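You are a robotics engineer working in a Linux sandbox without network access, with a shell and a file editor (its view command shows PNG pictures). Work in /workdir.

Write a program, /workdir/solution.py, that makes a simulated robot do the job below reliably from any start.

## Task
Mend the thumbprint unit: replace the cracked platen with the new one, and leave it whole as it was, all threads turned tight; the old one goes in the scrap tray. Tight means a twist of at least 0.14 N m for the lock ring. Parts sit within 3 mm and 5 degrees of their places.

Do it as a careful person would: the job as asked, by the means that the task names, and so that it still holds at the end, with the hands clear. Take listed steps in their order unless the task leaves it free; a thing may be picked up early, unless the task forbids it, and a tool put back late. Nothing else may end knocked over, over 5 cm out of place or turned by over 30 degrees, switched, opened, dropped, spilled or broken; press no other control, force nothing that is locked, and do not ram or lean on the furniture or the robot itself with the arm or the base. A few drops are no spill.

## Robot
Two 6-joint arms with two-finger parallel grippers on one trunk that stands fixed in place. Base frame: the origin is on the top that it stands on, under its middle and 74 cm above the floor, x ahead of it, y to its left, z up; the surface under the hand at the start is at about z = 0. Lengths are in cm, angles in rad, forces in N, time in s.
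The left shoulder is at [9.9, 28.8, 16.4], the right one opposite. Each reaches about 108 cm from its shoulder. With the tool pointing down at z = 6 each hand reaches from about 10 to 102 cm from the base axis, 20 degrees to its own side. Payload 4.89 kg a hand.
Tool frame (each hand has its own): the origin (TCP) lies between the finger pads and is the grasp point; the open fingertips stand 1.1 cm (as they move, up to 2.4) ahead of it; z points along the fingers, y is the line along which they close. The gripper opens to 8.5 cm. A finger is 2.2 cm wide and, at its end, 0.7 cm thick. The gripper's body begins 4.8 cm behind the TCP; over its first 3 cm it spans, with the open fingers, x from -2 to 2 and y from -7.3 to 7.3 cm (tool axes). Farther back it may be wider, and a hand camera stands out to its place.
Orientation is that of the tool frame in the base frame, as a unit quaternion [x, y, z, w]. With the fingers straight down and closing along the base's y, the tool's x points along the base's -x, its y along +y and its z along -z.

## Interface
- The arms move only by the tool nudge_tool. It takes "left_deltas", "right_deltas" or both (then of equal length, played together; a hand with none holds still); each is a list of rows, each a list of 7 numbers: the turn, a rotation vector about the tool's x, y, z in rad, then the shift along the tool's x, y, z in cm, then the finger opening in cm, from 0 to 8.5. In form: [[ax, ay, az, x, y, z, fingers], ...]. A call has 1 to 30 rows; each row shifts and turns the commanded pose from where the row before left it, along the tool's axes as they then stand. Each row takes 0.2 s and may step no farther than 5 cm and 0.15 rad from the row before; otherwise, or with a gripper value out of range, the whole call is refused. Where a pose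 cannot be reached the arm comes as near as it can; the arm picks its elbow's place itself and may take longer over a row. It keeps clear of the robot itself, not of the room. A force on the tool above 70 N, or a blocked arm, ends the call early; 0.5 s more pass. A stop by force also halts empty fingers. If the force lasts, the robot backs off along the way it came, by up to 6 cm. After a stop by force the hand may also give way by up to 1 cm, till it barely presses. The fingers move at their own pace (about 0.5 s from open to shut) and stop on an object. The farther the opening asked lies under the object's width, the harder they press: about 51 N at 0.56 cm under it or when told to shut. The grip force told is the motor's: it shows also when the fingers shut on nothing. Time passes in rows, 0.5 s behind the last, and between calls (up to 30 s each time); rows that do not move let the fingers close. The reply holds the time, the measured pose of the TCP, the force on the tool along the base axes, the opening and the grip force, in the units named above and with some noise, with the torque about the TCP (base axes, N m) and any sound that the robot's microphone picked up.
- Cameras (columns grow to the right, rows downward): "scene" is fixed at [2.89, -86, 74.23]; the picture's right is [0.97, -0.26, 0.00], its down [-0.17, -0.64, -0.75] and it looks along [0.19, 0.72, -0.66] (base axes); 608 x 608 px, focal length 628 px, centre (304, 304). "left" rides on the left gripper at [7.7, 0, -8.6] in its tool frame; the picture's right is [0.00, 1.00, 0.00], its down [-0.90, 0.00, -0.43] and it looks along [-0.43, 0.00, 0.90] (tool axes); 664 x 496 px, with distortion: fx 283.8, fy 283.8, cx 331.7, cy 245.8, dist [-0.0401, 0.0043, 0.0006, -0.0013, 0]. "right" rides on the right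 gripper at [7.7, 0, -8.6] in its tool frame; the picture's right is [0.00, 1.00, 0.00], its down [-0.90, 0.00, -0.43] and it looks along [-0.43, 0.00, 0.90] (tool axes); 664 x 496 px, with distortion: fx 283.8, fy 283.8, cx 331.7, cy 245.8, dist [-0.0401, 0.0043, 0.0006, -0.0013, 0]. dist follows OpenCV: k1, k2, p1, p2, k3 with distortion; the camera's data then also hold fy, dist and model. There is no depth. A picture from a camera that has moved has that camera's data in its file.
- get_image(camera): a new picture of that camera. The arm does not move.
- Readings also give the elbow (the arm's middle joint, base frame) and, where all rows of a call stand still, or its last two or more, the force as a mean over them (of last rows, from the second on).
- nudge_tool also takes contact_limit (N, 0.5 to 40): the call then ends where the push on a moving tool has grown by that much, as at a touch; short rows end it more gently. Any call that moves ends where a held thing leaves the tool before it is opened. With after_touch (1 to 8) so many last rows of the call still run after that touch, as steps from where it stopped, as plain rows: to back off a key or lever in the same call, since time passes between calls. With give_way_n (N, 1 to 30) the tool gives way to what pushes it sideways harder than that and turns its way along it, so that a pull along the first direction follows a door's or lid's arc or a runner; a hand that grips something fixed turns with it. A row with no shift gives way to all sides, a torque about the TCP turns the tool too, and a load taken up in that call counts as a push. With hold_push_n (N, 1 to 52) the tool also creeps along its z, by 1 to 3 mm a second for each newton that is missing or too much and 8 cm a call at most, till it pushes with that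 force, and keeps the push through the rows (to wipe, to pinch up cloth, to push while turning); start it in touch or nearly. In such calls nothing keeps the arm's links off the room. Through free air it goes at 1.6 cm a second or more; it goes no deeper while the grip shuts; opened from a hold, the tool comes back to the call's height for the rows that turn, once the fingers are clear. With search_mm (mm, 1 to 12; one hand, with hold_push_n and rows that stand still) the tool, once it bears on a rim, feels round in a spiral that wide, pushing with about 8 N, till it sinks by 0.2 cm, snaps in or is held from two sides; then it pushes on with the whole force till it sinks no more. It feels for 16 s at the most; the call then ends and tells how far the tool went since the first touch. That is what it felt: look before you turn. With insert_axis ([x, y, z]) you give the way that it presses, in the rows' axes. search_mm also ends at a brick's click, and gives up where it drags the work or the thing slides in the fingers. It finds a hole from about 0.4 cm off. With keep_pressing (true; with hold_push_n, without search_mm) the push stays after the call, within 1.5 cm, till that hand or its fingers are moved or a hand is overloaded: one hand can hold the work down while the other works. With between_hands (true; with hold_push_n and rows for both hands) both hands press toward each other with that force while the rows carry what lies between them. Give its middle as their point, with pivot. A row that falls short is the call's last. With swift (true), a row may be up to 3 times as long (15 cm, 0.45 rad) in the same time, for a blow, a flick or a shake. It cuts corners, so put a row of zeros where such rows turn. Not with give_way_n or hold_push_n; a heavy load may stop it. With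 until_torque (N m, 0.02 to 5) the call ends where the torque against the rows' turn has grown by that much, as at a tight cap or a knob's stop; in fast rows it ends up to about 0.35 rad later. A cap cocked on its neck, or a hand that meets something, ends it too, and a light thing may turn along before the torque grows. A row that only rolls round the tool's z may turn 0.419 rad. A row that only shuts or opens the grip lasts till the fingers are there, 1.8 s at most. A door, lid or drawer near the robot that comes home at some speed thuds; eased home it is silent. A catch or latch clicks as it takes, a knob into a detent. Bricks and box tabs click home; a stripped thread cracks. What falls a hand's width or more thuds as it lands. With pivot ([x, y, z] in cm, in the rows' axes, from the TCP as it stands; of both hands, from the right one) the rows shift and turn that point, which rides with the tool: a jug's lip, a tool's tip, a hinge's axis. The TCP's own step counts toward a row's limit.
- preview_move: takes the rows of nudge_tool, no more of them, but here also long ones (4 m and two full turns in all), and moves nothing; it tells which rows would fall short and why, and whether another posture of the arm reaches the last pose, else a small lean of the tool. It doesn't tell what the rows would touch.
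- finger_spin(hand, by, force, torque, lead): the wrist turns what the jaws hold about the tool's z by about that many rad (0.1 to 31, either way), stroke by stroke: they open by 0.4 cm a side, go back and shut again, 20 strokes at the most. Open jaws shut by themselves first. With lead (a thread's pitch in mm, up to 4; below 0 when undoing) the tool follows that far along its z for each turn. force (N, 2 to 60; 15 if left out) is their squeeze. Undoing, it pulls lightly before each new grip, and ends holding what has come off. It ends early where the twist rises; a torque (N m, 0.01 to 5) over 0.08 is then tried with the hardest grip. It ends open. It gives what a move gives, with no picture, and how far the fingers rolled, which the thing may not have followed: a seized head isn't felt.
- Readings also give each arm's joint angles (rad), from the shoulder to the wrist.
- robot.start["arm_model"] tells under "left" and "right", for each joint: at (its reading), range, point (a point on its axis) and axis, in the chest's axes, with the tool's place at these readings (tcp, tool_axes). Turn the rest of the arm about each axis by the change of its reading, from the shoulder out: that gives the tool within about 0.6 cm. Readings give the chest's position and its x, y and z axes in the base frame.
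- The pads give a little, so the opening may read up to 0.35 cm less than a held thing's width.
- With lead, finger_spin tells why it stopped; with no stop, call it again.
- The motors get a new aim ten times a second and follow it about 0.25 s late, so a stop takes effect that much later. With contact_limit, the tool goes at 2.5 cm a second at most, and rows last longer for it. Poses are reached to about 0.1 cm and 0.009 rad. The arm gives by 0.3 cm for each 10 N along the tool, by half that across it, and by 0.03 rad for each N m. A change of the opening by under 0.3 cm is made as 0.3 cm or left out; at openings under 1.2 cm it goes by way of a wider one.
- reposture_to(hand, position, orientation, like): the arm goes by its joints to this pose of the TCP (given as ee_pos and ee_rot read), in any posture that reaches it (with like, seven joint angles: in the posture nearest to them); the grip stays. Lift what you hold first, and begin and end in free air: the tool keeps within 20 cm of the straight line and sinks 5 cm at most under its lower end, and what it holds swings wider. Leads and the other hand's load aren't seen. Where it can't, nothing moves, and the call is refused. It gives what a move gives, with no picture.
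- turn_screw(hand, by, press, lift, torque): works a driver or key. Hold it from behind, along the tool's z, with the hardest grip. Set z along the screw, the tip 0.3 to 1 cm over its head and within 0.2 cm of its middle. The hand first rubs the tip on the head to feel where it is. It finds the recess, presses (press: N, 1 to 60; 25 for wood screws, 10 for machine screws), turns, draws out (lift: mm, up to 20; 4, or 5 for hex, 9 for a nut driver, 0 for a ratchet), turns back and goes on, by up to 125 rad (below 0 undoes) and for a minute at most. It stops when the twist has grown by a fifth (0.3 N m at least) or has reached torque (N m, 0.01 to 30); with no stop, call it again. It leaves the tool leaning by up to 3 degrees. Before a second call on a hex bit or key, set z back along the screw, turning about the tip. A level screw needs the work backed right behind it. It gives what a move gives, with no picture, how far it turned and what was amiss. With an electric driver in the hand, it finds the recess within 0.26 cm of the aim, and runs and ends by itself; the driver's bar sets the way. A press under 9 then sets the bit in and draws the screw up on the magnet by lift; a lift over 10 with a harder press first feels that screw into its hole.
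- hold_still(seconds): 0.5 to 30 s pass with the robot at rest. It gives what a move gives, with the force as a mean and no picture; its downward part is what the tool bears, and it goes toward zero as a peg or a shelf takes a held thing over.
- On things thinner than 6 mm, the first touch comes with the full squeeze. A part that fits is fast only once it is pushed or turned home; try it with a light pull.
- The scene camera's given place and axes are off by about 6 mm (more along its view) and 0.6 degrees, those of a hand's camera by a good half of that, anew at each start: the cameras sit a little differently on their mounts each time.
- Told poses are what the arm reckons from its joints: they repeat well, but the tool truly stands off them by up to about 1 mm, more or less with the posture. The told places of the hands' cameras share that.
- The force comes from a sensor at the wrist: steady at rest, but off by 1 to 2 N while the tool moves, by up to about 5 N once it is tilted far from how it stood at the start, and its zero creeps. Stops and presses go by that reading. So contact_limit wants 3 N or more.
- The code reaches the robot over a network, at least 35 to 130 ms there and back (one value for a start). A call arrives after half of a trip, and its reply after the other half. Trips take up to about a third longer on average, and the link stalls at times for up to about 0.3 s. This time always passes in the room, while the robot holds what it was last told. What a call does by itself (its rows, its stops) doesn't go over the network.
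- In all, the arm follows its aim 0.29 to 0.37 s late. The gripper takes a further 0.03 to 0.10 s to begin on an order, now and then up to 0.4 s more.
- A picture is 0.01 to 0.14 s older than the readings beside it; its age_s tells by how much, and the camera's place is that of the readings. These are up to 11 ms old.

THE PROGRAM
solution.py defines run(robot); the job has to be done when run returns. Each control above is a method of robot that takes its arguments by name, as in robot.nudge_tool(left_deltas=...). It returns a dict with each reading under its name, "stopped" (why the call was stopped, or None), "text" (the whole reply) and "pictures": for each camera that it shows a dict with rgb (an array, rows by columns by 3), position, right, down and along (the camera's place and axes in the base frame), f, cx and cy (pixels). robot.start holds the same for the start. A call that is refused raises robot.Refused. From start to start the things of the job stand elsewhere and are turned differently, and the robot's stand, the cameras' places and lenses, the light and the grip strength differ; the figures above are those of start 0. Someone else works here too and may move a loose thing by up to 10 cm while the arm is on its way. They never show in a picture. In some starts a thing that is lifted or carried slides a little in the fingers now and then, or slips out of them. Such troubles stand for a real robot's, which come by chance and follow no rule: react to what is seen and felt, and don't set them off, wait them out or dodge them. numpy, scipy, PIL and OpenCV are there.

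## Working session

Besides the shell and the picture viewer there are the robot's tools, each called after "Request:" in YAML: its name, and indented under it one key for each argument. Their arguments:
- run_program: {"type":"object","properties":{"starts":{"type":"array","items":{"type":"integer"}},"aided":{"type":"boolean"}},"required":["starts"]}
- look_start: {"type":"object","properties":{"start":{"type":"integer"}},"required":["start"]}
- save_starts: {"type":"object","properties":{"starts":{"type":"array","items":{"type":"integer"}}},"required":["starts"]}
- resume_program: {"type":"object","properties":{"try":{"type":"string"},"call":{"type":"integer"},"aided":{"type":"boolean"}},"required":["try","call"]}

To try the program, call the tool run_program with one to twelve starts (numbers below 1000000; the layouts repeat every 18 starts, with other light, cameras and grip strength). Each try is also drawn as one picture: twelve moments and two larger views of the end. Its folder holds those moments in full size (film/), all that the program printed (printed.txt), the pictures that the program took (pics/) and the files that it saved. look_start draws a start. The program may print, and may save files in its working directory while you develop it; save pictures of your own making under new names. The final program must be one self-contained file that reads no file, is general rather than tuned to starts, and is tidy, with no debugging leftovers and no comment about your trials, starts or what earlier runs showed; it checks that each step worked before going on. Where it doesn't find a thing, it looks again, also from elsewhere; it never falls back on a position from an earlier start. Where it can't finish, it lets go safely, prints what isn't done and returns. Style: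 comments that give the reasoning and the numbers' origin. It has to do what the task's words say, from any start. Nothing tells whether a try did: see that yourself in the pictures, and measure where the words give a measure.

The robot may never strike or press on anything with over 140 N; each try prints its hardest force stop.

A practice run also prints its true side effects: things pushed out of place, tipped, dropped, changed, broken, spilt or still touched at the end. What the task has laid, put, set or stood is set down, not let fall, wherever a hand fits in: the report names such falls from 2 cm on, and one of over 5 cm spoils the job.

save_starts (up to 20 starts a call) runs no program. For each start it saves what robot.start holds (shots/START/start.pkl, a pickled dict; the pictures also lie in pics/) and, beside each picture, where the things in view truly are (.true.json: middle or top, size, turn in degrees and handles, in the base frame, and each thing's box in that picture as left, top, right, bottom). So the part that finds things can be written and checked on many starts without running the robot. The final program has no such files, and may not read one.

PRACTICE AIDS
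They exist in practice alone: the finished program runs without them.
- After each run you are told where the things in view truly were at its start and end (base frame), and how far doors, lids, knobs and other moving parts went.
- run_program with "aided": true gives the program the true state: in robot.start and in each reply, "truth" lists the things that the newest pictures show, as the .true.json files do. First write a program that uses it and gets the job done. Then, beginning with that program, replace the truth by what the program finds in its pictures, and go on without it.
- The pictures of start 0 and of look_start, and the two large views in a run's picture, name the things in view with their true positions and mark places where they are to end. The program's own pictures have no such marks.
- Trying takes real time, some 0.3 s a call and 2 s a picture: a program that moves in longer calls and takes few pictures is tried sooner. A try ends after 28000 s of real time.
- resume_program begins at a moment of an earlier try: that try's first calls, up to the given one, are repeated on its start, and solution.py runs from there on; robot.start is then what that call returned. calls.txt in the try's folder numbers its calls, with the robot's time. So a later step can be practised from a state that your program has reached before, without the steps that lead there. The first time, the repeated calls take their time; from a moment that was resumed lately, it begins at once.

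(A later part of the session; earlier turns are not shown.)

Request:
run_program:
  starts: [0,1,2,3,4,5,6,7,8,9,10,11]
  aided: true

```text
start 0: the program ran to its end; ended at 33 s after 29 calls; force stops 0; side effects: none; picture: runs/010_start0/film.png
truly, at the start (base frame, cm): thumbprint unit middle [15.6, 0.4, 3.2], turned -126.0 degrees; platen middle [24.9, -15.1, 1.6], turned -26.0 degrees; finger guide middle [15.6, 0.4, 6.9], turned -126.0 degrees; cracked platen middle [15.6, 0.4, 7.1], turned -126.0 degrees; scrap tray top [22.0, 29.0, 0.4], turned -90.0 degrees; leaflet middle [50.8, -33.1, 13.3], turned -89.0 degrees
truly, at the end (base frame, cm): thumbprint unit middle [15.6, 0.4, 3.2], turned -126.0 degrees; platen middle [24.9, -15.1, 1.6], turned -26.0 degrees; lock ring middle [15.6, 0.4, 7.0], turned -126.0 degrees; finger guide middle [15.6, 0.4, 6.9], turned -126.0 degrees; cracked platen middle [15.6, 0.4, 7.1], turned -126.0 degrees; scrap tray top [22.0, 29.0, 0.4], turned -90.0 degrees; leaflet middle [50.8, -33.1, 13.3], turned -89.0 degrees; scrap tray middle [22.0, 29.0, 1.4], turned -90.0 degrees
 t 4.6 [25.93, -15.05, 34.03] [0.001, 1.0, 0.0, 0.002] F [-0.2, 0.1, 0.1] M [0.0, -0.01, 0.0] gap 8.52 0.0 
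 t 7.7 [25.98, 17.05, 33.98] [0.0, 1.0, 0.001, 0.002] F [-0.2, 0.1, 0.7] M [-0.06, -0.02, 0.01] gap 8.52 0.1 
 t 13.5 [15.63, 0.5, 19.04] [0.311, 0.951, 0.003, -0.002] F [-0.5, -0.4, 1.3] M [0.05, -0.07, 0.01] gap 8.52 0.0 
[15.6, 0.4, 3.2] -126.0
 t 15.6 [15.63, 0.35, 11.93] [0.307, 0.952, -0.001, -0.001] F [-0.8, -0.6, 1.1] M [0.1, -0.1, 0.01] gap 8.52 0.1 
[15.6, 0.4, 3.2] -126.0
 t 19.9 [15.61, 0.35, 12.05] [-0.451, 0.893, -0.003, 0.002] F [0.0, -1.0, 1.1] M [0.14, 0.02, -0.01] gap 8.52 0.0 
[15.6, 0.4, 3.2] -126.0
 t 24.2 [15.62, 0.38, 12.04] [0.952, -0.307, -0.003, 0.001] F [-0.2, -0.6, 0.8] M [0.08, -0.01, -0.01] gap 8.52 0.0 
[15.6, 0.4, 3.2] -126.0
 t 26.4 [15.62, 0.35, 19.05] [0.952, -0.307, 0.002, 0.001] F [0.1, -1.2, 0.8] M [0.17, 0.02, -0.02] gap 8.52 0.0 
[15.6, 0.4, 3.2] -126.0
 t 30.6 [15.59, 0.32, 19.05] [-0.453, 0.891, 0.002, 0.003] F [-0.1, -0.7, 0.2] M [0.09, -0.01, -0.01] gap 8.52 0.0 
[15.6, 0.4, 3.2] -126.0
 t 32.5 [26.82, -13.1, 20.0] [-0.148, 0.989, 0.002, -0.003] F [-0.5, 0.4, 0.4] M [-0.08, -0.06, -0.01] gap 8.52 0.0 
[24.9, -15.1, 1.6] {'name': 'platen', 'centre': [24.9, -15.1, 1.6], 'size': [2.8, 2.8, 3.2], 'yaw': -26.0, 'tilt': 0, 'foot_top_z': [0.0, 3.2]}

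start 1: the program ran to its end; ended at 32 s after 29 calls; force stops 0; side effects: none; picture: runs/010_start1/film.png
truly, at the start (base frame, cm): thumbprint unit middle [24.0, -4.5, 3.2], turned -31.0 degrees; platen middle [35.2, -17.4, 1.6], turned -25.0 degrees; finger guide middle [24.0, -4.5, 6.9], turned -31.0 degrees; cracked platen middle [24.0, -4.5, 7.1], turned -31.0 degrees; scrap tray top [27.0, 19.0, 0.4], turned -90.0 degrees; leaflet middle [49.1, -36.3, 13.3], turned -89.0 degrees; scrap tray middle [27.0, 19.0, 1.4], turned -90.0 degrees
truly, at the end (base frame, cm): thumbprint unit middle [24.0, -4.5, 3.2], turned -31.0 degrees; platen middle [35.2, -17.4, 1.6], turned -25.0 degrees; lock ring middle [24.0, -4.5, 7.0], turned -31.0 degrees; finger guide middle [24.0, -4.5, 6.9], turned -31.0 degrees; cracked platen middle [24.0, -4.5, 7.1], turned -31.0 degrees; scrap tray top [27.0, 19.0, 0.4], turned -90.0 degrees; leaflet middle [49.1, -36.3, 13.3], turned -89.0 degrees; scrap tray middle [27.0, 19.0, 1.4], turned -90.0 degrees
 t 4.8 [26.0, 17.09, 34.01] [0.0, 1.0, 0.001, -0.002] F [-0.2, -0.6, -0.3] M [0.1, 0.0, -0.02] gap 8.51 0.0 
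 t 6.9 [26.03, -15.01, 34.0] [0.0, 1.0, 0.0, 0.001] F [0.8, -0.2, -0.1] M [0.04, 0.1, 0.0] gap 8.51 0.0 
 t 12.8 [23.94, -4.48, 19.02] [0.264, 0.965, 0.001, -0.001] F [0.2, 0.0, 0.5] M [-0.02, 0.01, 0.0] gap 8.51 0.1 
[24.0, -4.5, 3.2] -31.0
 t 15.0 [23.95, -4.51, 12.03] [0.268, 0.963, 0.001, -0.001] F [0.5, -0.1, 0.4] M [0.02, 0.06, 0.01] gap 8.51 0.1 
[24.0, -4.5, 3.2] -31.0
 t 19.3 [23.97, -4.5, 12.01] [-0.492, 0.871, -0.002, -0.003] F [0.2, 0.0, 0.1] M [0.0, 0.01, 0.0] gap 8.51 0.0 
[24.0, -4.5, 3.2] -31.0
 t 23.7 [23.97, -4.5, 11.95] [0.964, -0.267, -0.001, 0.0] F [0.1, 0.0, 0.1] M [0.0, 0.0, 0.0] gap 8.51 0.0 
[24.0, -4.5, 3.2] -31.0
 t 25.8 [24.02, -4.5, 19.01] [0.964, -0.267, -0.001, 0.0] F [0.3, -0.1, -0.2] M [0.0, 0.03, -0.01] gap 8.51 0.1 
[24.0, -4.5, 3.2] -31.0
 t 30.1 [24.04, -4.53, 19.01] [-0.492, 0.871, 0.001, -0.001] F [0.1, 0.0, -0.1] M [0.01, 0.0, 0.0] gap 8.51 0.2 
[24.0, -4.5, 3.2] -31.0
 t 32.1 [37.14, -15.36, 20.12] [-0.149, 0.989, -0.001, 0.002] F [0.3, 0.0, 0.0] M [0.0, 0.03, -0.01] gap 8.51 0.0 
[35.2, -17.4, 1.6] {'name': 'platen', 'centre': [35.2, -17.4, 1.6], 'size': [2.8, 2.8, 3.2], 'yaw': -25.0, 'tilt': 0, 'foot_top_z': [0.0, 3.2]}

start 2: the program ran to its end; ended at 34 s after 29 calls; force stops 0; side effects: none; picture: runs/010_start2/film.png
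truly, at the start (base frame, cm): thumbprint unit middle [22.3, -5.1, 3.2], turned -98.0 degrees; platen middle [35.9, -18.4, 1.6], turned -102.0 degrees; finger guide middle [22.3, -5.1, 6.9], turned -98.0 degrees; cracked platen middle [22.3, -5.1, 7.1], turned -98.0 degrees; scrap tray top [17.0, 19.0, 0.4], turned -90.0 degrees; leaflet middle [42.6, -44.8, 13.3], turned -99.0 degrees; scrap tray middle [17.0, 19.0, 1.4], turned -90.0 degrees
truly, at the end (base frame, cm): thumbprint unit middle [22.3, -5.1, 3.2], turned -98.0 degrees; platen middle [35.9, -18.4, 1.6], turned -102.0 degrees; lock ring middle [22.3, -5.1, 7.0], turned -98.0 degrees; finger guide middle [22.3, -5.1, 6.9], turned -98.0 degrees; cracked platen middle [22.3, -5.1, 7.1], turned -98.0 degrees; scrap tray top [17.0, 19.0, 0.4], turned -90.0 degrees; leaflet middle [42.6, -44.8, 13.3], turned -99.0 degrees; scrap tray middle [17.0, 19.0, 1.4], turned -90.0 degrees
 t 4.7 [26.0, 17.05, 34.12] [-0.001, 1.0, -0.002, -0.002] F [-0.4, -0.2, -0.1] M [0.06, -0.05, -0.01] gap 8.51 0.1 
 t 8.0 [25.95, -14.99, 34.0] [0.001, 1.0, -0.001, 0.002] F [0.0, 0.1, 0.1] M [0.01, 0.02, 0.0] gap 8.51 0.0 
 t 13.6 [22.35, -5.0, 19.05] [0.072, 0.997, 0.003, 0.0] F [0.1, 0.0, 0.2] M [0.01, -0.01, 0.0] gap 8.51 0.0 
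[22.3, -5.1, 3.2] -98.0
 t 15.8 [22.31, -5.19, 12.02] [0.072, 0.997, 0.003, 0.0] F [0.0, -0.1, 0.3] M [0.01, 0.01, -0.01] gap 8.51 0.0 
[22.3, -5.1, 3.2] -98.0
 t 20.2 [22.33, -5.09, 11.97] [-0.657, 0.753, -0.004, 0.0] F [-0.2, 0.1, 0.1] M [-0.01, -0.03, 0.01] gap 8.51 0.1 
[22.3, -5.1, 3.2] -98.0
 t 24.6 [22.3, -5.04, 11.94] [0.998, -0.069, -0.001, 0.002] F [-0.2, 0.0, 0.1] M [0.0, -0.04, 0.01] gap 8.51 0.1 
[22.3, -5.1, 3.2] -98.0
 t 26.7 [22.35, -5.11, 19.02] [0.998, -0.069, 0.001, -0.002] F [-0.3, 0.0, -0.4] M [-0.02, -0.03, -0.04] gap 8.51 0.0 
[22.3, -5.1, 3.2] -98.0
 t 31.1 [22.34, -5.12, 19.04] [-0.655, 0.755, 0.002, 0.0] F [0.2, -0.4, -0.4] M [0.02, 0.02, 0.0] gap 8.51 0.0 
[22.3, -5.1, 3.2] -98.0
 t 33.7 [37.84, -16.49, 20.08] [-0.149, 0.989, 0.001, -0.001] F [0.0, -0.1, 0.1] M [-0.01, 0.0, -0.01] gap 8.51 0.1 
[35.9, -18.4, 1.6] {'name': 'platen', 'centre': [35.9, -18.4, 1.6], 'size': [2.8, 2.8, 3.2], 'yaw': -102.0, 'tilt': 0, 'foot_top_z': [0.0, 3.2]}

start 3: the program ran to its end; ended at 35 s after 29 calls; force stops 0; side effects: none; picture: runs/010_start3/film.png
truly, at the start (base frame, cm): thumbprint unit middle [25.0, -8.9, 3.2], turned -135.0 degrees; platen middle [26.5, -26.2, 1.6], turned -70.0 degrees; finger guide middle [25.0, -8.9, 6.9], turned -135.0 degrees; cracked platen middle [25.0, -8.9, 7.1], turned -135.0 degrees; scrap tray top [27.0, 19.0, 0.4], turned -90.0 degrees; leaflet middle [50.3, -31.5, 13.3], turned -78.0 degrees
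truly, at the end (base frame, cm): thumbprint unit middle [25.0, -8.9, 3.2], turned -135.0 degrees; platen middle [26.5, -26.2, 1.6], turned -70.0 degrees; lock ring middle [25.0, -8.9, 7.0], turned -135.0 degrees; finger guide middle [25.0, -8.9, 6.9], turned -135.0 degrees; cracked platen middle [25.0, -8.9, 7.1], turned -135.0 degrees; scrap tray top [27.0, 19.0, 0.4], turned -90.0 degrees; leaflet middle [50.3, -31.5, 13.3], turned -78.0 degrees; scrap tray middle [27.0, 19.0, 1.4], turned -90.0 degrees
 t 5.5 [26.08, 17.06, 33.97] [0.0, 1.0, 0.0, 0.002] F [-0.1, -0.3, 0.1] M [0.05, -0.02, -0.01] gap 8.51 0.0 
 t 8.6 [25.92, -15.06, 33.94] [0.001, 1.0, -0.002, -0.002] F [-0.2, -0.3, 0.1] M [0.05, -0.02, 0.0] gap 8.51 0.1 
 t 15.2 [24.98, -8.87, 19.04] [0.382, 0.924, 0.002, 0.002] F [0.0, -0.3, 0.1] M [0.03, -0.01, 0.0] gap 8.51 0.1 
[25.0, -8.9, 3.2] -135.0
 t 17.5 [25.03, -8.88, 11.99] [0.382, 0.924, 0.002, -0.003] F [0.0, -0.1, 0.1] M [0.0, 0.0, 0.0] gap 8.51 0.0 
[25.0, -8.9, 3.2] -135.0
 t 21.9 [25.02, -8.88, 11.97] [-0.383, 0.924, -0.002, 0.001] F [-0.4, -0.1, 0.1] M [0.02, -0.05, 0.01] gap 8.51 0.0 
[25.0, -8.9, 3.2] -135.0
 t 26.4 [25.0, -8.87, 11.98] [0.923, -0.386, 0.0, 0.001] F [0.1, -0.5, 0.0] M [0.06, 0.0, -0.02] gap 8.51 0.0 
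[25.0, -8.9, 3.2] -135.0
 t 28.6 [25.04, -8.91, 18.96] [0.924, -0.382, 0.0, 0.001] F [-0.9, 0.1, -0.3] M [-0.02, -0.12, -0.02] gap 8.51 0.0 
[25.0, -8.9, 3.2] -135.0
 t 33.1 [25.03, -8.92, 18.94] [-0.384, 0.924, -0.001, 0.001] F [-0.4, 0.0, 0.0] M [0.0, -0.05, 0.0] gap 8.51 0.1 
[25.0, -8.9, 3.2] -135.0
 t 34.8 [28.5, -24.19, 19.97] [-0.151, 0.989, 0.004, 0.0] F [-1.0, 0.0, -0.2] M [-0.01, -0.13, 0.0] gap 8.51 0.0 
[26.5, -26.2, 1.6] {'name': 'platen', 'centre': [26.5, -26.2, 1.6], 'size': [2.8, 2.8, 3.2], 'yaw': -70.0, 'tilt': 0, 'foot_top_z': [0.0, 3.2]}

start 4: the program ran to its end; ended at 32 s after 29 calls; force stops 0; side effects: none; picture: runs/010_start4/film.png
truly, at the start (base frame, cm): thumbprint unit middle [24.0, 1.8, 3.2], turned -72.0 degrees; platen middle [11.7, -16.5, 1.6], turned -145.0 degrees; lock ring middle [24.0, 1.8, 7.0], turned -72.0 degrees; finger guide middle [24.0, 1.8, 6.9], turned -72.0 degrees; cracked platen middle [24.0, 1.8, 7.1], turned -72.0 degrees; scrap tray top [27.0, 24.0, 0.4], turned -90.0 degrees; leaflet middle [53.1, -32.1, 13.3], turned -94.0 degrees; scrap tray middle [27.0, 24.0, 1.4], turned -90.0 degrees
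truly, at the end (base frame, cm): thumbprint unit middle [24.0, 1.8, 3.2], turned -72.0 degrees; platen middle [11.7, -16.5, 1.6], turned -145.0 degrees; lock ring middle [24.0, 1.8, 7.0], turned -72.0 degrees; finger guide middle [24.0, 1.8, 6.9], turned -72.0 degrees; cracked platen middle [24.0, 1.8, 7.1], turned -72.0 degrees; scrap tray top [27.0, 24.0, 0.4], turned -90.0 degrees; scrap tray middle [27.0, 24.0, 1.4], turned -90.0 degrees; leaflet middle [53.1, -32.1, 13.3], turned -94.0 degrees
 t 4.3 [25.96, -14.98, 33.98] [0.0, 1.0, 0.001, 0.002] F [-0.1, 0.3, 0.2] M [-0.04, -0.03, 0.01] gap 8.53 0.1 
 t 6.5 [25.95, 17.01, 33.94] [0.0, 1.0, 0.001, 0.002] F [0.2, -0.1, -0.3] M [0.02, 0.03, 0.0] gap 8.53 0.2 
 t 13.3 [24.02, 1.81, 19.01] [0.588, 0.809, 0.0, -0.002] F [0.3, 0.5, 0.1] M [-0.09, 0.01, 0.04] gap 8.53 0.0 
[24.0, 1.8, 3.2] -72.0
 t 15.3 [23.93, 1.74, 12.02] [0.588, 0.809, 0.003, 0.002] F [0.3, 0.1, 0.1] M [-0.03, 0.01, 0.04] gap 8.53 0.1 
[24.0, 1.8, 3.2] -72.0
 t 19.5 [24.04, 1.84, 11.96] [-0.156, 0.988, -0.003, -0.001] F [-0.1, 0.0, 0.2] M [-0.02, -0.04, 0.01] gap 8.53 0.1 
[24.0, 1.8, 3.2] -72.0
 t 23.8 [24.04, 1.87, 11.97] [0.808, -0.589, -0.002, 0.0] F [0.0, 0.0, 0.3] M [-0.02, 0.01, 0.02] gap 8.53 0.1 
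[24.0, 1.8, 3.2] -72.0
 t 25.8 [23.98, 1.76, 19.02] [0.811, -0.585, 0.002, -0.001] F [-0.2, 0.3, -0.2] M [-0.07, -0.03, 0.01] gap 8.53 0.1 
[24.0, 1.8, 3.2] -72.0
 t 30.0 [24.0, 1.76, 18.99] [-0.156, 0.988, 0.0, -0.002] F [0.1, 0.0, 0.0] M [0.0, 0.0, 0.02] gap 8.53 0.0 
[24.0, 1.8, 3.2] -72.0
 t 31.8 [13.72, -14.48, 19.97] [-0.15, 0.989, 0.003, 0.001] F [-0.2, -0.1, -0.2] M [0.01, -0.03, 0.03] gap 8.53 0.0 
[11.7, -16.5, 1.6] {'name': 'platen', 'centre': [11.7, -16.5, 1.6], 'size': [2.8, 2.8, 3.2], 'yaw': -145.0, 'tilt': 0, 'foot_top_z': [0.0, 3.2]}

start 5: the program ran to its end; ended at 33 s after 29 calls; force stops 0; side effects: none; picture: runs/010_start5/film.png
truly, at the start (base frame, cm): thumbprint unit middle [21.6, 2.3, 3.2], turned -150.0 degrees; platen middle [21.1, -15.6, 1.6], turned 133.0 degrees; lock ring middle [21.6, 2.3, 7.0], turned -150.0 degrees; finger guide middle [21.6, 2.3, 6.9], turned -150.0 degrees; cracked platen middle [21.6, 2.3, 7.1], turned -150.0 degrees; scrap tray top [32.0, 24.0, 0.4], turned -90.0 degrees; leaflet middle [56.0, -33.8, 13.3], turned -102.0 degrees; scrap tray middle [32.0, 24.0, 1.4], turned -90.0 degrees
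truly, at the end (base frame, cm): thumbprint unit middle [21.6, 2.3, 3.2], turned -150.0 degrees; platen middle [21.1, -15.6, 1.6], turned 133.0 degrees; lock ring middle [21.6, 2.3, 7.0], turned -150.0 degrees; finger guide middle [21.6, 2.3, 6.9], turned -150.0 degrees; cracked platen middle [21.6, 2.3, 7.1], turned -150.0 degrees; scrap tray top [32.0, 24.0, 0.4], turned -90.0 degrees; scrap tray middle [32.0, 24.0, 1.4], turned -90.0 degrees; leaflet middle [56.0, -33.8, 13.3], turned -102.0 degrees
 t 4.8 [25.97, -15.06, 34.0] [0.001, 1.0, 0.0, 0.001] F [-0.2, 0.1, 0.1] M [-0.01, -0.05, 0.0] gap 8.51 0.2 
 t 7.0 [26.02, 17.03, 34.01] [0.0, 1.0, 0.001, -0.001] F [-0.3, 0.2, -0.2] M [-0.01, -0.04, 0.0] gap 8.51 0.2 
 t 13.7 [21.63, 2.35, 19.02] [0.497, 0.868, 0.002, -0.001] F [-0.2, 0.2, 0.3] M [-0.03, -0.03, -0.01] gap 8.51 0.2 
[21.6, 2.3, 3.2] -150.0
 t 15.9 [21.57, 2.3, 12.01] [0.501, 0.866, 0.002, -0.001] F [-0.5, -0.1, 0.3] M [0.01, -0.07, 0.0] gap 8.51 0.1 
[21.6, 2.3, 3.2] -150.0
 t 20.2 [21.58, 2.33, 12.01] [-0.256, 0.967, -0.001, -0.002] F [-0.6, 0.0, 0.0] M [-0.01, -0.1, 0.0] gap 8.51 0.1 
[21.6, 2.3, 3.2] -150.0
 t 24.5 [21.58, 2.35, 12.01] [0.867, -0.499, 0.001, 0.002] F [-0.4, -0.2, 0.0] M [0.02, -0.07, -0.01] gap 8.51 0.1 
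[21.6, 2.3, 3.2] -150.0
 t 26.7 [21.58, 2.19, 18.98] [0.866, -0.499, -0.001, -0.003] F [-0.5, 0.2, -0.8] M [-0.03, -0.08, -0.02] gap 8.51 0.1 
[21.6, 2.3, 3.2] -150.0
 t 31.0 [21.62, 2.34, 18.95] [-0.259, 0.966, 0.0, -0.001] F [-0.4, -0.2, -0.4] M [0.02, -0.06, 0.01] gap 8.51 0.1 
[21.6, 2.3, 3.2] -150.0
 t 32.8 [23.02, -13.61, 20.03] [-0.148, 0.989, 0.003, 0.0] F [-0.5, 0.3, -0.2] M [-0.06, -0.07, -0.01] gap 8.51 0.1 
[21.1, -15.6, 1.6] {'name': 'platen', 'centre': [21.1, -15.6, 1.6], 'size': [2.8, 2.8, 3.2], 'yaw': 133.0, 'tilt': 0, 'foot_top_z': [0.0, 3.2]}

start 6: the program ran to its end; ended at 34 s after 29 calls; force stops 0; side effects: none; picture: runs/010_start6/film.png
truly, at the start (base frame, cm): thumbprint unit middle [28.9, -5.0, 3.2], turned -95.0 degrees; platen middle [13.8, -11.8, 1.6], turned 175.0 degrees; finger guide middle [28.9, -5.0, 6.9], turned -95.0 degrees; cracked platen middle [28.9, -5.0, 7.1], turned -95.0 degrees; scrap tray top [22.0, 14.0, 0.4], turned -90.0 degrees; leaflet middle [44.9, -45.7, 13.3], turned -101.0 degrees
truly, at the end (base frame, cm): thumbprint unit middle [28.9, -5.0, 3.2], turned -95.0 degrees; platen middle [13.8, -11.8, 1.6], turned 175.0 degrees; lock ring middle [28.9, -5.0, 7.0], turned -95.0 degrees; finger guide middle [28.9, -5.0, 6.9], turned -95.0 degrees; cracked platen middle [28.9, -5.0, 7.1], turned -95.0 degrees; scrap tray top [22.0, 14.0, 0.4], turned -90.0 degrees; scrap tray middle [22.0, 14.0, 1.4], turned -90.0 degrees
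 t 5.0 [26.0, 16.98, 33.95] [0.0, 1.0, 0.0, 0.002] F [0.3, -0.3, 0.2] M [0.06, 0.05, 0.0] gap 8.51 0.0 
 t 8.0 [26.04, -15.04, 34.02] [0.0, 1.0, -0.001, 0.001] F [0.6, -0.3, -0.5] M [0.04, 0.08, 0.0] gap 8.51 0.0 
 t 13.6 [28.88, -4.9, 18.98] [0.043, 0.999, 0.002, 0.003] F [0.1, 0.1, -0.2] M [0.0, 0.02, 0.0] gap 8.51 0.1 
[28.9, -5.0, 3.2] -95.0
 t 15.8 [28.95, -5.07, 12.04] [0.045, 0.999, -0.001, -0.001] F [0.1, -0.4, -0.5] M [0.06, 0.01, 0.01] gap 8.51 0.1 
[28.9, -5.0, 3.2] -95.0
 t 20.1 [28.89, -4.95, 12.02] [-0.675, 0.738, -0.001, -0.001] F [0.3, -0.7, -0.2] M [0.1, 0.04, 0.01] gap 8.51 0.0 
[28.9, -5.0, 3.2] -95.0
 t 24.5 [28.88, -4.93, 12.0] [0.999, -0.044, -0.001, -0.003] F [0.2, 0.3, 0.1] M [-0.04, 0.01, 0.0] gap 8.51 0.0 
[28.9, -5.0, 3.2] -95.0
 t 26.6 [28.89, -4.98, 19.0] [0.999, -0.043, 0.0, 0.002] F [-0.1, 0.2, -0.7] M [-0.02, -0.02, -0.02] gap 8.51 0.0 
[28.9, -5.0, 3.2] -95.0
 t 31.0 [28.85, -5.0, 18.96] [-0.676, 0.737, 0.001, 0.002] F [-0.5, -0.1, -0.5] M [0.01, -0.06, -0.01] gap 8.51 0.1 
[28.9, -5.0, 3.2] -95.0
 t 33.8 [15.89, -9.83, 20.03] [-0.149, 0.989, -0.001, 0.003] F [0.4, 0.0, -0.7] M [0.02, 0.06, 0.0] gap 8.51 0.1 
[13.8, -11.8, 1.6] {'name': 'platen', 'centre': [13.8, -11.8, 1.6], 'size': [2.8, 2.8, 3.2], 'yaw': 175.0, 'tilt': 0, 'foot_top_z': [0.0, 3.2]}

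start 7: the program ran to its end; ended at 34 s after 29 calls; force stops 0; side effects: none; picture: runs/010_start7/film.png
truly, at the start (base frame, cm): thumbprint unit middle [9.9, -14.6, 3.2], turned -48.0 degrees; platen middle [28.2, -4.9, 1.6], turned -170.0 degrees; finger guide middle [9.9, -14.6, 6.9], turned -48.0 degrees; cracked platen middle [9.9, -14.6, 7.1], turned -48.0 degrees; scrap tray top [22.0, 14.0, 0.4], turned -90.0 degrees; leaflet middle [39.2, -36.5, 13.3], turned -106.0 degrees
truly, at the end (base frame, cm): thumbprint unit middle [9.9, -14.6, 3.2], turned -48.0 degrees; platen middle [28.2, -4.9, 1.6], turned -170.0 degrees; lock ring middle [9.9, -14.6, 7.0], turned -48.0 degrees; finger guide middle [9.9, -14.6, 6.9], turned -48.0 degrees; cracked platen middle [9.9, -14.6, 7.1], turned -48.0 degrees; scrap tray top [22.0, 14.0, 0.4], turned -90.0 degrees; scrap tray middle [22.0, 14.0, 1.4], turned -90.0 degrees; leaflet middle [39.2, -36.5, 13.3], turned -106.0 degrees
 t 4.6 [25.97, 16.95, 33.96] [0.0, 1.0, -0.001, 0.001] F [0.3, -0.6, -1.4] M [0.1, 0.04, -0.01] gap 8.52 0.1 
 t 7.9 [25.89, -15.07, 34.2] [0.0, 1.0, 0.0, -0.002] F [-0.3, 0.4, 0.0] M [-0.04, -0.05, -0.01] gap 8.52 0.2 
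 t 14.4 [9.94, -14.67, 19.06] [0.405, 0.914, -0.002, -0.001] F [0.3, 0.1, 1.6] M [-0.01, 0.03, -0.01] gap 8.52 0.0 
[9.9, -14.6, 3.2] -48.0
 t 16.5 [9.87, -14.56, 11.99] [0.408, 0.913, 0.001, 0.0] F [0.0, 1.0, 1.1] M [-0.15, 0.02, -0.01] gap 8.52 0.0 
[9.9, -14.6, 3.2] -48.0
 t 20.9 [9.86, -14.55, 11.97] [-0.355, 0.935, 0.001, 0.001] F [-0.3, 0.9, 0.8] M [-0.15, -0.06, -0.01] gap 8.52 0.0 
[9.9, -14.6, 3.2] -48.0
 t 25.2 [9.84, -14.56, 11.91] [0.915, -0.404, 0.002, 0.003] F [-0.6, 0.2, 1.3] M [-0.04, -0.09, -0.01] gap 8.52 0.1 
[9.9, -14.6, 3.2] -48.0
 t 27.4 [9.92, -14.58, 19.06] [0.913, -0.408, -0.001, -0.001] F [0.6, -0.4, 0.4] M [0.04, 0.07, -0.02] gap 8.52 0.1 
[9.9, -14.6, 3.2] -48.0
 t 31.8 [9.93, -14.58, 19.03] [-0.36, 0.933, 0.001, 0.0] F [-0.6, 0.5, 0.1] M [-0.09, -0.09, 0.0] gap 8.52 0.1 
[9.9, -14.6, 3.2] -48.0
 t 33.9 [30.27, -2.98, 19.94] [-0.149, 0.989, -0.001, -0.001] F [-0.1, 0.5, 0.9] M [-0.09, -0.03, -0.03] gap 8.52 0.1 
[28.2, -4.9, 1.6] {'name': 'platen', 'centre': [28.2, -4.9, 1.6], 'size': [2.8, 2.8, 3.2], 'yaw': -170.0, 'tilt': 0, 'foot_top_z': [0.0, 3.2]}

start 8: the program ran to its end; ended at 35 s after 29 calls; force stops 0; side effects: none; picture: runs/010_start8/film.png
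truly, at the start (base frame, cm): thumbprint unit middle [17.4, -5.8, 3.2], turned -73.0 degrees; platen middle [32.5, -3.1, 1.6], turned -110.0 degrees; finger guide middle [17.4, -5.8, 6.9], turned -73.0 degrees; cracked platen middle [17.4, -5.8, 7.1], turned -73.0 degrees; scrap tray top [27.0, 19.0, 0.4], turned -90.0 degrees; leaflet middle [41.8, -35.8, 13.3], turned -85.0 degrees; scrap tray middle [27.0, 19.0, 1.4], turned -90.0 degrees
truly, at the end (base frame, cm): thumbprint unit middle [17.4, -5.8, 3.2], turned -73.0 degrees; platen middle [32.5, -3.1, 1.6], turned -110.0 degrees; lock ring middle [17.4, -5.8, 7.0], turned -73.0 degrees; finger guide middle [17.4, -5.8, 6.9], turned -73.0 degrees; cracked platen middle [17.4, -5.8, 7.1], turned -73.0 degrees; scrap tray top [27.0, 19.0, 0.4], turned -90.0 degrees; scrap tray middle [27.0, 19.0, 1.4], turned -90.0 degrees; leaflet middle [41.8, -35.8, 13.3], turned -85.0 degrees
 t 4.1 [25.93, 17.07, 33.95] [0.0, 1.0, 0.0, 0.002] F [0.0, -0.3, 0.0] M [0.03, 0.02, -0.01] gap 8.53 0.0 
 t 7.5 [25.86, -15.14, 34.04] [0.001, 1.0, -0.001, 0.002] F [0.2, 0.1, 0.1] M [0.0, 0.02, 0.0] gap 8.53 0.1 
 t 14.9 [17.35, -5.8, 19.02] [0.596, 0.803, -0.001, 0.0] F [-0.3, 0.4, 0.2] M [-0.05, -0.05, -0.01] gap 8.53 0.0 
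[17.4, -5.8, 3.2] -73.0
 t 17.1 [17.41, -5.83, 11.99] [0.596, 0.803, -0.001, 0.0] F [-0.6, 0.2, 0.4] M [-0.03, -0.07, 0.0] gap 8.53 0.1 
[17.4, -5.8, 3.2] -73.0
 t 21.7 [17.4, -5.83, 11.96] [-0.149, 0.989, 0.0, 0.0] F [-0.3, 0.3, 0.7] M [-0.02, -0.05, -0.01] gap 8.53 0.0 
[17.4, -5.8, 3.2] -73.0
 t 26.1 [17.4, -5.83, 12.0] [0.803, -0.596, -0.001, 0.001] F [0.0, -0.3, -0.1] M [0.05, -0.03, 0.0] gap 8.53 0.0 
[17.4, -5.8, 3.2] -73.0
 t 28.6 [17.41, -5.83, 19.01] [0.805, -0.593, -0.001, 0.0] F [-0.5, -0.3, -1.2] M [0.05, -0.08, -0.02] gap 8.53 0.0 
[17.4, -5.8, 3.2] -73.0
 t 33.1 [17.41, -5.84, 19.0] [-0.149, 0.989, -0.001, 0.002] F [0.6, 0.0, -0.4] M [0.01, 0.08, -0.02] gap 8.53 0.0 
[17.4, -5.8, 3.2] -73.0
 t 35.1 [34.48, -1.08, 19.99] [-0.149, 0.989, -0.001, 0.0] F [-0.6, 0.0, 0.3] M [0.0, -0.11, -0.01] gap 8.53 0.0 
[32.5, -3.1, 1.6] {'name': 'platen', 'centre': [32.5, -3.1, 1.6], 'size': [2.8, 2.8, 3.2], 'yaw': -110.0, 'tilt': 0, 'foot_top_z': [0.0, 3.2]}

start 9: the program ran to its end; ended at 34 s after 29 calls; force stops 0; side effects: none; picture: runs/010_start9/film.png
truly, at the start (base frame, cm): thumbprint unit middle [20.0, 2.5, 3.2], turned -152.0 degrees; platen middle [20.4, -27.5, 1.6], turned 141.0 degrees; finger guide middle [20.0, 2.5, 6.9], turned -152.0 degrees; cracked platen middle [20.0, 2.5, 7.1], turned -152.0 degrees; scrap tray top [22.0, 24.0, 0.4], turned -90.0 degrees; leaflet middle [50.2, -36.8, 13.3], turned -92.0 degrees; scrap tray middle [22.0, 24.0, 1.4], turned -90.0 degrees
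truly, at the end (base frame, cm): thumbprint unit middle [20.0, 2.5, 3.2], turned -152.0 degrees; platen middle [20.4, -27.5, 1.6], turned 141.0 degrees; lock ring middle [20.0, 2.5, 7.0], turned -152.0 degrees; finger guide middle [20.0, 2.5, 6.9], turned -152.0 degrees; cracked platen middle [20.0, 2.5, 7.1], turned -152.0 degrees; scrap tray top [22.0, 24.0, 0.4], turned -90.0 degrees; leaflet middle [50.2, -36.8, 13.3], turned -92.0 degrees; scrap tray middle [22.0, 24.0, 1.4], turned -90.0 degrees
 t 5.2 [26.02, -15.04, 33.96] [0.0, 1.0, 0.0, 0.001] F [-0.3, -0.3, -0.1] M [0.04, -0.04, -0.02] gap 8.52 0.0 
 t 7.5 [25.98, 16.97, 33.98] [0.0, 1.0, 0.001, 0.002] F [0.0, -0.1, 0.3] M [0.03, 0.0, 0.01] gap 8.52 0.1 
 t 14.2 [20.1, 2.49, 19.09] [0.514, 0.858, 0.003, 0.001] F [0.1, -0.3, 0.5] M [0.04, 0.01, -0.01] gap 8.52 0.0 
[20.0, 2.5, 3.2] -152.0
 t 16.3 [19.95, 2.51, 12.02] [0.514, 0.858, 0.0, -0.001] F [-0.1, 0.0, 0.1] M [-0.01, -0.02, 0.0] gap 8.52 0.1 
[20.0, 2.5, 3.2] -152.0
 t 20.6 [20.0, 2.56, 11.98] [-0.239, 0.971, 0.0, -0.001] F [0.5, 0.2, 0.3] M [-0.06, 0.07, -0.02] gap 8.52 0.1 
[20.0, 2.5, 3.2] -152.0
 t 24.9 [19.99, 2.57, 11.95] [0.857, -0.515, 0.0, 0.0] F [-0.2, 0.5, -0.1] M [-0.09, -0.04, -0.02] gap 8.52 0.0 
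[20.0, 2.5, 3.2] -152.0
 t 26.9 [19.95, 2.47, 19.02] [0.857, -0.515, 0.0, 0.0] F [-0.2, 0.5, -0.5] M [-0.08, -0.04, -0.02] gap 8.52 0.0 
[20.0, 2.5, 3.2] -152.0
 t 31.2 [19.94, 2.47, 18.99] [-0.244, 0.97, 0.0, 0.0] F [0.0, 0.3, 0.3] M [-0.06, -0.01, -0.03] gap 8.52 0.1 
[20.0, 2.5, 3.2] -152.0
 t 33.6 [22.35, -25.44, 20.11] [-0.15, 0.989, 0.001, 0.001] F [-0.6, -0.4, -0.1] M [0.03, -0.1, -0.01] gap 8.52 0.1 
[20.4, -27.5, 1.6] {'name': 'platen', 'centre': [20.4, -27.5, 1.6], 'size': [2.8, 2.8, 3.2], 'yaw': 141.0, 'tilt': 0, 'foot_top_z': [0.0, 3.2]}

start 10: the program ran to its end; ended at 31 s after 29 calls; force stops 0; side effects: none; picture: runs/010_start10/film.png
truly, at the start (base frame, cm): thumbprint unit middle [15.3, 15.0, 3.2], turned 110.0 degrees; platen middle [4.5, 8.9, 1.6], turned -3.0 degrees; finger guide middle [15.3, 15.0, 6.9], turned 110.0 degrees; cracked platen middle [15.3, 15.0, 7.1], turned 110.0 degrees; scrap tray top [22.6, -11.3, 0.4], turned 135.0 degrees; scrap tray middle [22.6, -11.3, 1.4], turned 135.0 degrees
truly, at the end (base frame, cm): thumbprint unit middle [15.3, 15.0, 3.2], turned 110.0 degrees; platen middle [4.5, 8.9, 1.6], turned -3.0 degrees; lock ring middle [15.3, 15.0, 7.0], turned 110.0 degrees; finger guide middle [15.3, 15.0, 6.9], turned 110.0 degrees; cracked platen middle [15.3, 15.0, 7.1], turned 110.0 degrees; scrap tray top [22.6, -11.3, 0.4], turned 135.0 degrees; scrap tray middle [22.6, -11.3, 1.4], turned 135.0 degrees; leaflet middle [-33.4, 19.1, 13.3], turned 154.0 degrees
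 t 4.0 [25.93, -15.0, 33.91] [0.0, 1.0, 0.002, 0.0] F [0.3, -0.7, -0.5] M [0.08, 0.06, 0.0] gap 8.51 0.1 
 t 7.0 [25.96, 17.0, 33.98] [0.0, 1.0, 0.001, 0.001] F [0.1, 0.3, 0.5] M [-0.06, 0.01, -0.02] gap 8.51 0.0 
 t 12.3 [15.31, 14.98, 19.02] [-0.174, 0.985, 0.0, -0.002] F [-0.2, 0.0, 0.4] M [0.0, -0.03, -0.02] gap 8.51 0.0 
[15.3, 15.0, 3.2] 110.0
 t 14.3 [15.29, 14.99, 12.05] [-0.174, 0.985, 0.001, 0.002] F [0.0, 0.1, 0.0] M [-0.01, 0.01, -0.02] gap 8.51 0.0 
[15.3, 15.0, 3.2] 110.0
 t 18.6 [15.31, 14.97, 12.03] [0.575, 0.818, -0.002, -0.002] F [0.1, 0.2, 0.6] M [-0.02, 0.0, -0.02] gap 8.51 0.1 
[15.3, 15.0, 3.2] 110.0
 t 22.8 [15.35, 15.0, 11.98] [0.985, 0.175, 0.003, 0.002] F [0.0, 0.0, 0.2] M [-0.03, -0.03, -0.04] gap 8.51 0.0 
[15.3, 15.0, 3.2] 110.0
 t 24.8 [15.28, 14.98, 18.99] [0.984, 0.176, 0.001, -0.001] F [0.3, 0.2, 0.3] M [-0.05, 0.04, -0.02] gap 8.51 0.1 
[15.3, 15.0, 3.2] 110.0
 t 29.0 [15.28, 15.0, 19.03] [0.576, 0.818, 0.0, 0.0] F [-0.2, -0.1, 0.1] M [-0.01, -0.04, -0.04] gap 8.51 0.1 
[15.3, 15.0, 3.2] 110.0
 t 31.4 [6.48, 6.88, 20.03] [0.149, 0.989, 0.0, -0.001] F [0.4, -0.2, 0.1] M [0.03, 0.06, -0.04] gap 8.51 0.0 
[4.5, 8.9, 1.6] {'name': 'platen', 'centre': [4.5, 8.9, 1.6], 'size': [2.8, 2.8, 3.2], 'yaw': -3.0, 'tilt': 0, 'foot_top_z': [0.0, 3.2]}

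start 11: the program ran to its end; ended at 34 s after 29 calls; force stops 0; side effects: none; picture: runs/010_start11/film.png
truly, at the start (base frame, cm): thumbprint unit middle [31.6, -13.3, 3.2], turned -69.0 degrees; platen middle [23.5, -36.3, 1.6], turned 110.0 degrees; lock ring middle [31.6, -13.3, 7.0], turned -69.0 degrees; finger guide middle [31.6, -13.3, 6.9], turned -69.0 degrees; cracked platen middle [31.6, -13.3, 7.1], turned -69.0 degrees; scrap tray top [27.0, 19.0, 0.4], turned -90.0 degrees; leaflet middle [53.7, -41.5, 13.3], turned -90.0 degrees
truly, at the end (base frame, cm): thumbprint unit middle [31.6, -13.3, 3.2], turned -69.0 degrees; platen middle [23.5, -36.3, 1.6], turned 110.0 degrees; lock ring middle [31.6, -13.3, 7.0], turned -69.0 degrees; finger guide middle [31.6, -13.3, 6.9], turned -69.0 degrees; cracked platen middle [31.6, -13.3, 7.1], turned -69.0 degrees; scrap tray top [27.0, 19.0, 0.4], turned -90.0 degrees; leaflet middle [53.7, -41.5, 13.3], turned -90.0 degrees; scrap tray middle [27.0, 19.0, 1.4], turned -90.0 degrees
 t 4.3 [25.97, 17.01, 34.03] [0.0, 1.0, -0.001, 0.002] F [0.3, 0.4, -0.1] M [-0.05, 0.05, 0.0] gap 8.53 0.1 
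 t 7.2 [25.94, -14.97, 34.13] [-0.003, 1.0, 0.002, 0.0] F [-0.1, -0.5, -0.8] M [0.07, -0.02, 0.0] gap 8.53 0.0 
 t 14.2 [31.54, -13.38, 19.02] [0.566, 0.825, -0.001, -0.001] F [-0.5, 0.0, -0.4] M [0.0, -0.07, 0.01] gap 8.53 0.1 
[31.6, -13.3, 3.2] -69.0
 t 16.4 [31.64, -13.28, 11.99] [0.566, 0.825, 0.0, 0.001] F [-0.2, -0.2, 0.3] M [0.05, -0.03, 0.0] gap 8.53 0.0 
[31.6, -13.3, 3.2] -69.0
 t 20.7 [31.64, -13.27, 11.97] [-0.181, 0.984, -0.001, 0.001] F [-0.1, -0.2, -0.3] M [0.03, -0.01, 0.01] gap 8.53 0.2 
[31.6, -13.3, 3.2] -69.0
 t 25.1 [31.65, -13.26, 11.95] [0.825, -0.566, 0.0, -0.001] F [-0.2, -0.1, 0.0] M [0.02, -0.02, 0.01] gap 8.53 0.0 
[31.6, -13.3, 3.2] -69.0
 t 27.2 [31.58, -13.29, 19.01] [0.825, -0.566, 0.0, -0.001] F [-0.2, -0.2, -0.9] M [0.05, -0.02, -0.01] gap 8.53 0.0 
[31.6, -13.3, 3.2] -69.0
 t 31.6 [31.57, -13.3, 19.0] [-0.18, 0.984, 0.001, -0.001] F [-0.1, -0.3, -0.8] M [0.04, -0.02, 0.01] gap 8.53 0.0 
[31.6, -13.3, 3.2] -69.0
 t 33.6 [25.64, -34.23, 20.13] [-0.153, 0.988, -0.002, -0.001] F [-0.5, -0.1, -0.5] M [0.01, -0.06, 0.0] gap 8.53 0.1 
[23.5, -36.3, 1.6] {'name': 'platen', 'centre': [23.5, -36.3, 1.6], 'size': [2.8, 2.8, 3.2], 'yaw': 110.0, 'tilt': 0, 'foot_top_z': [0.0, 3.2]}
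```

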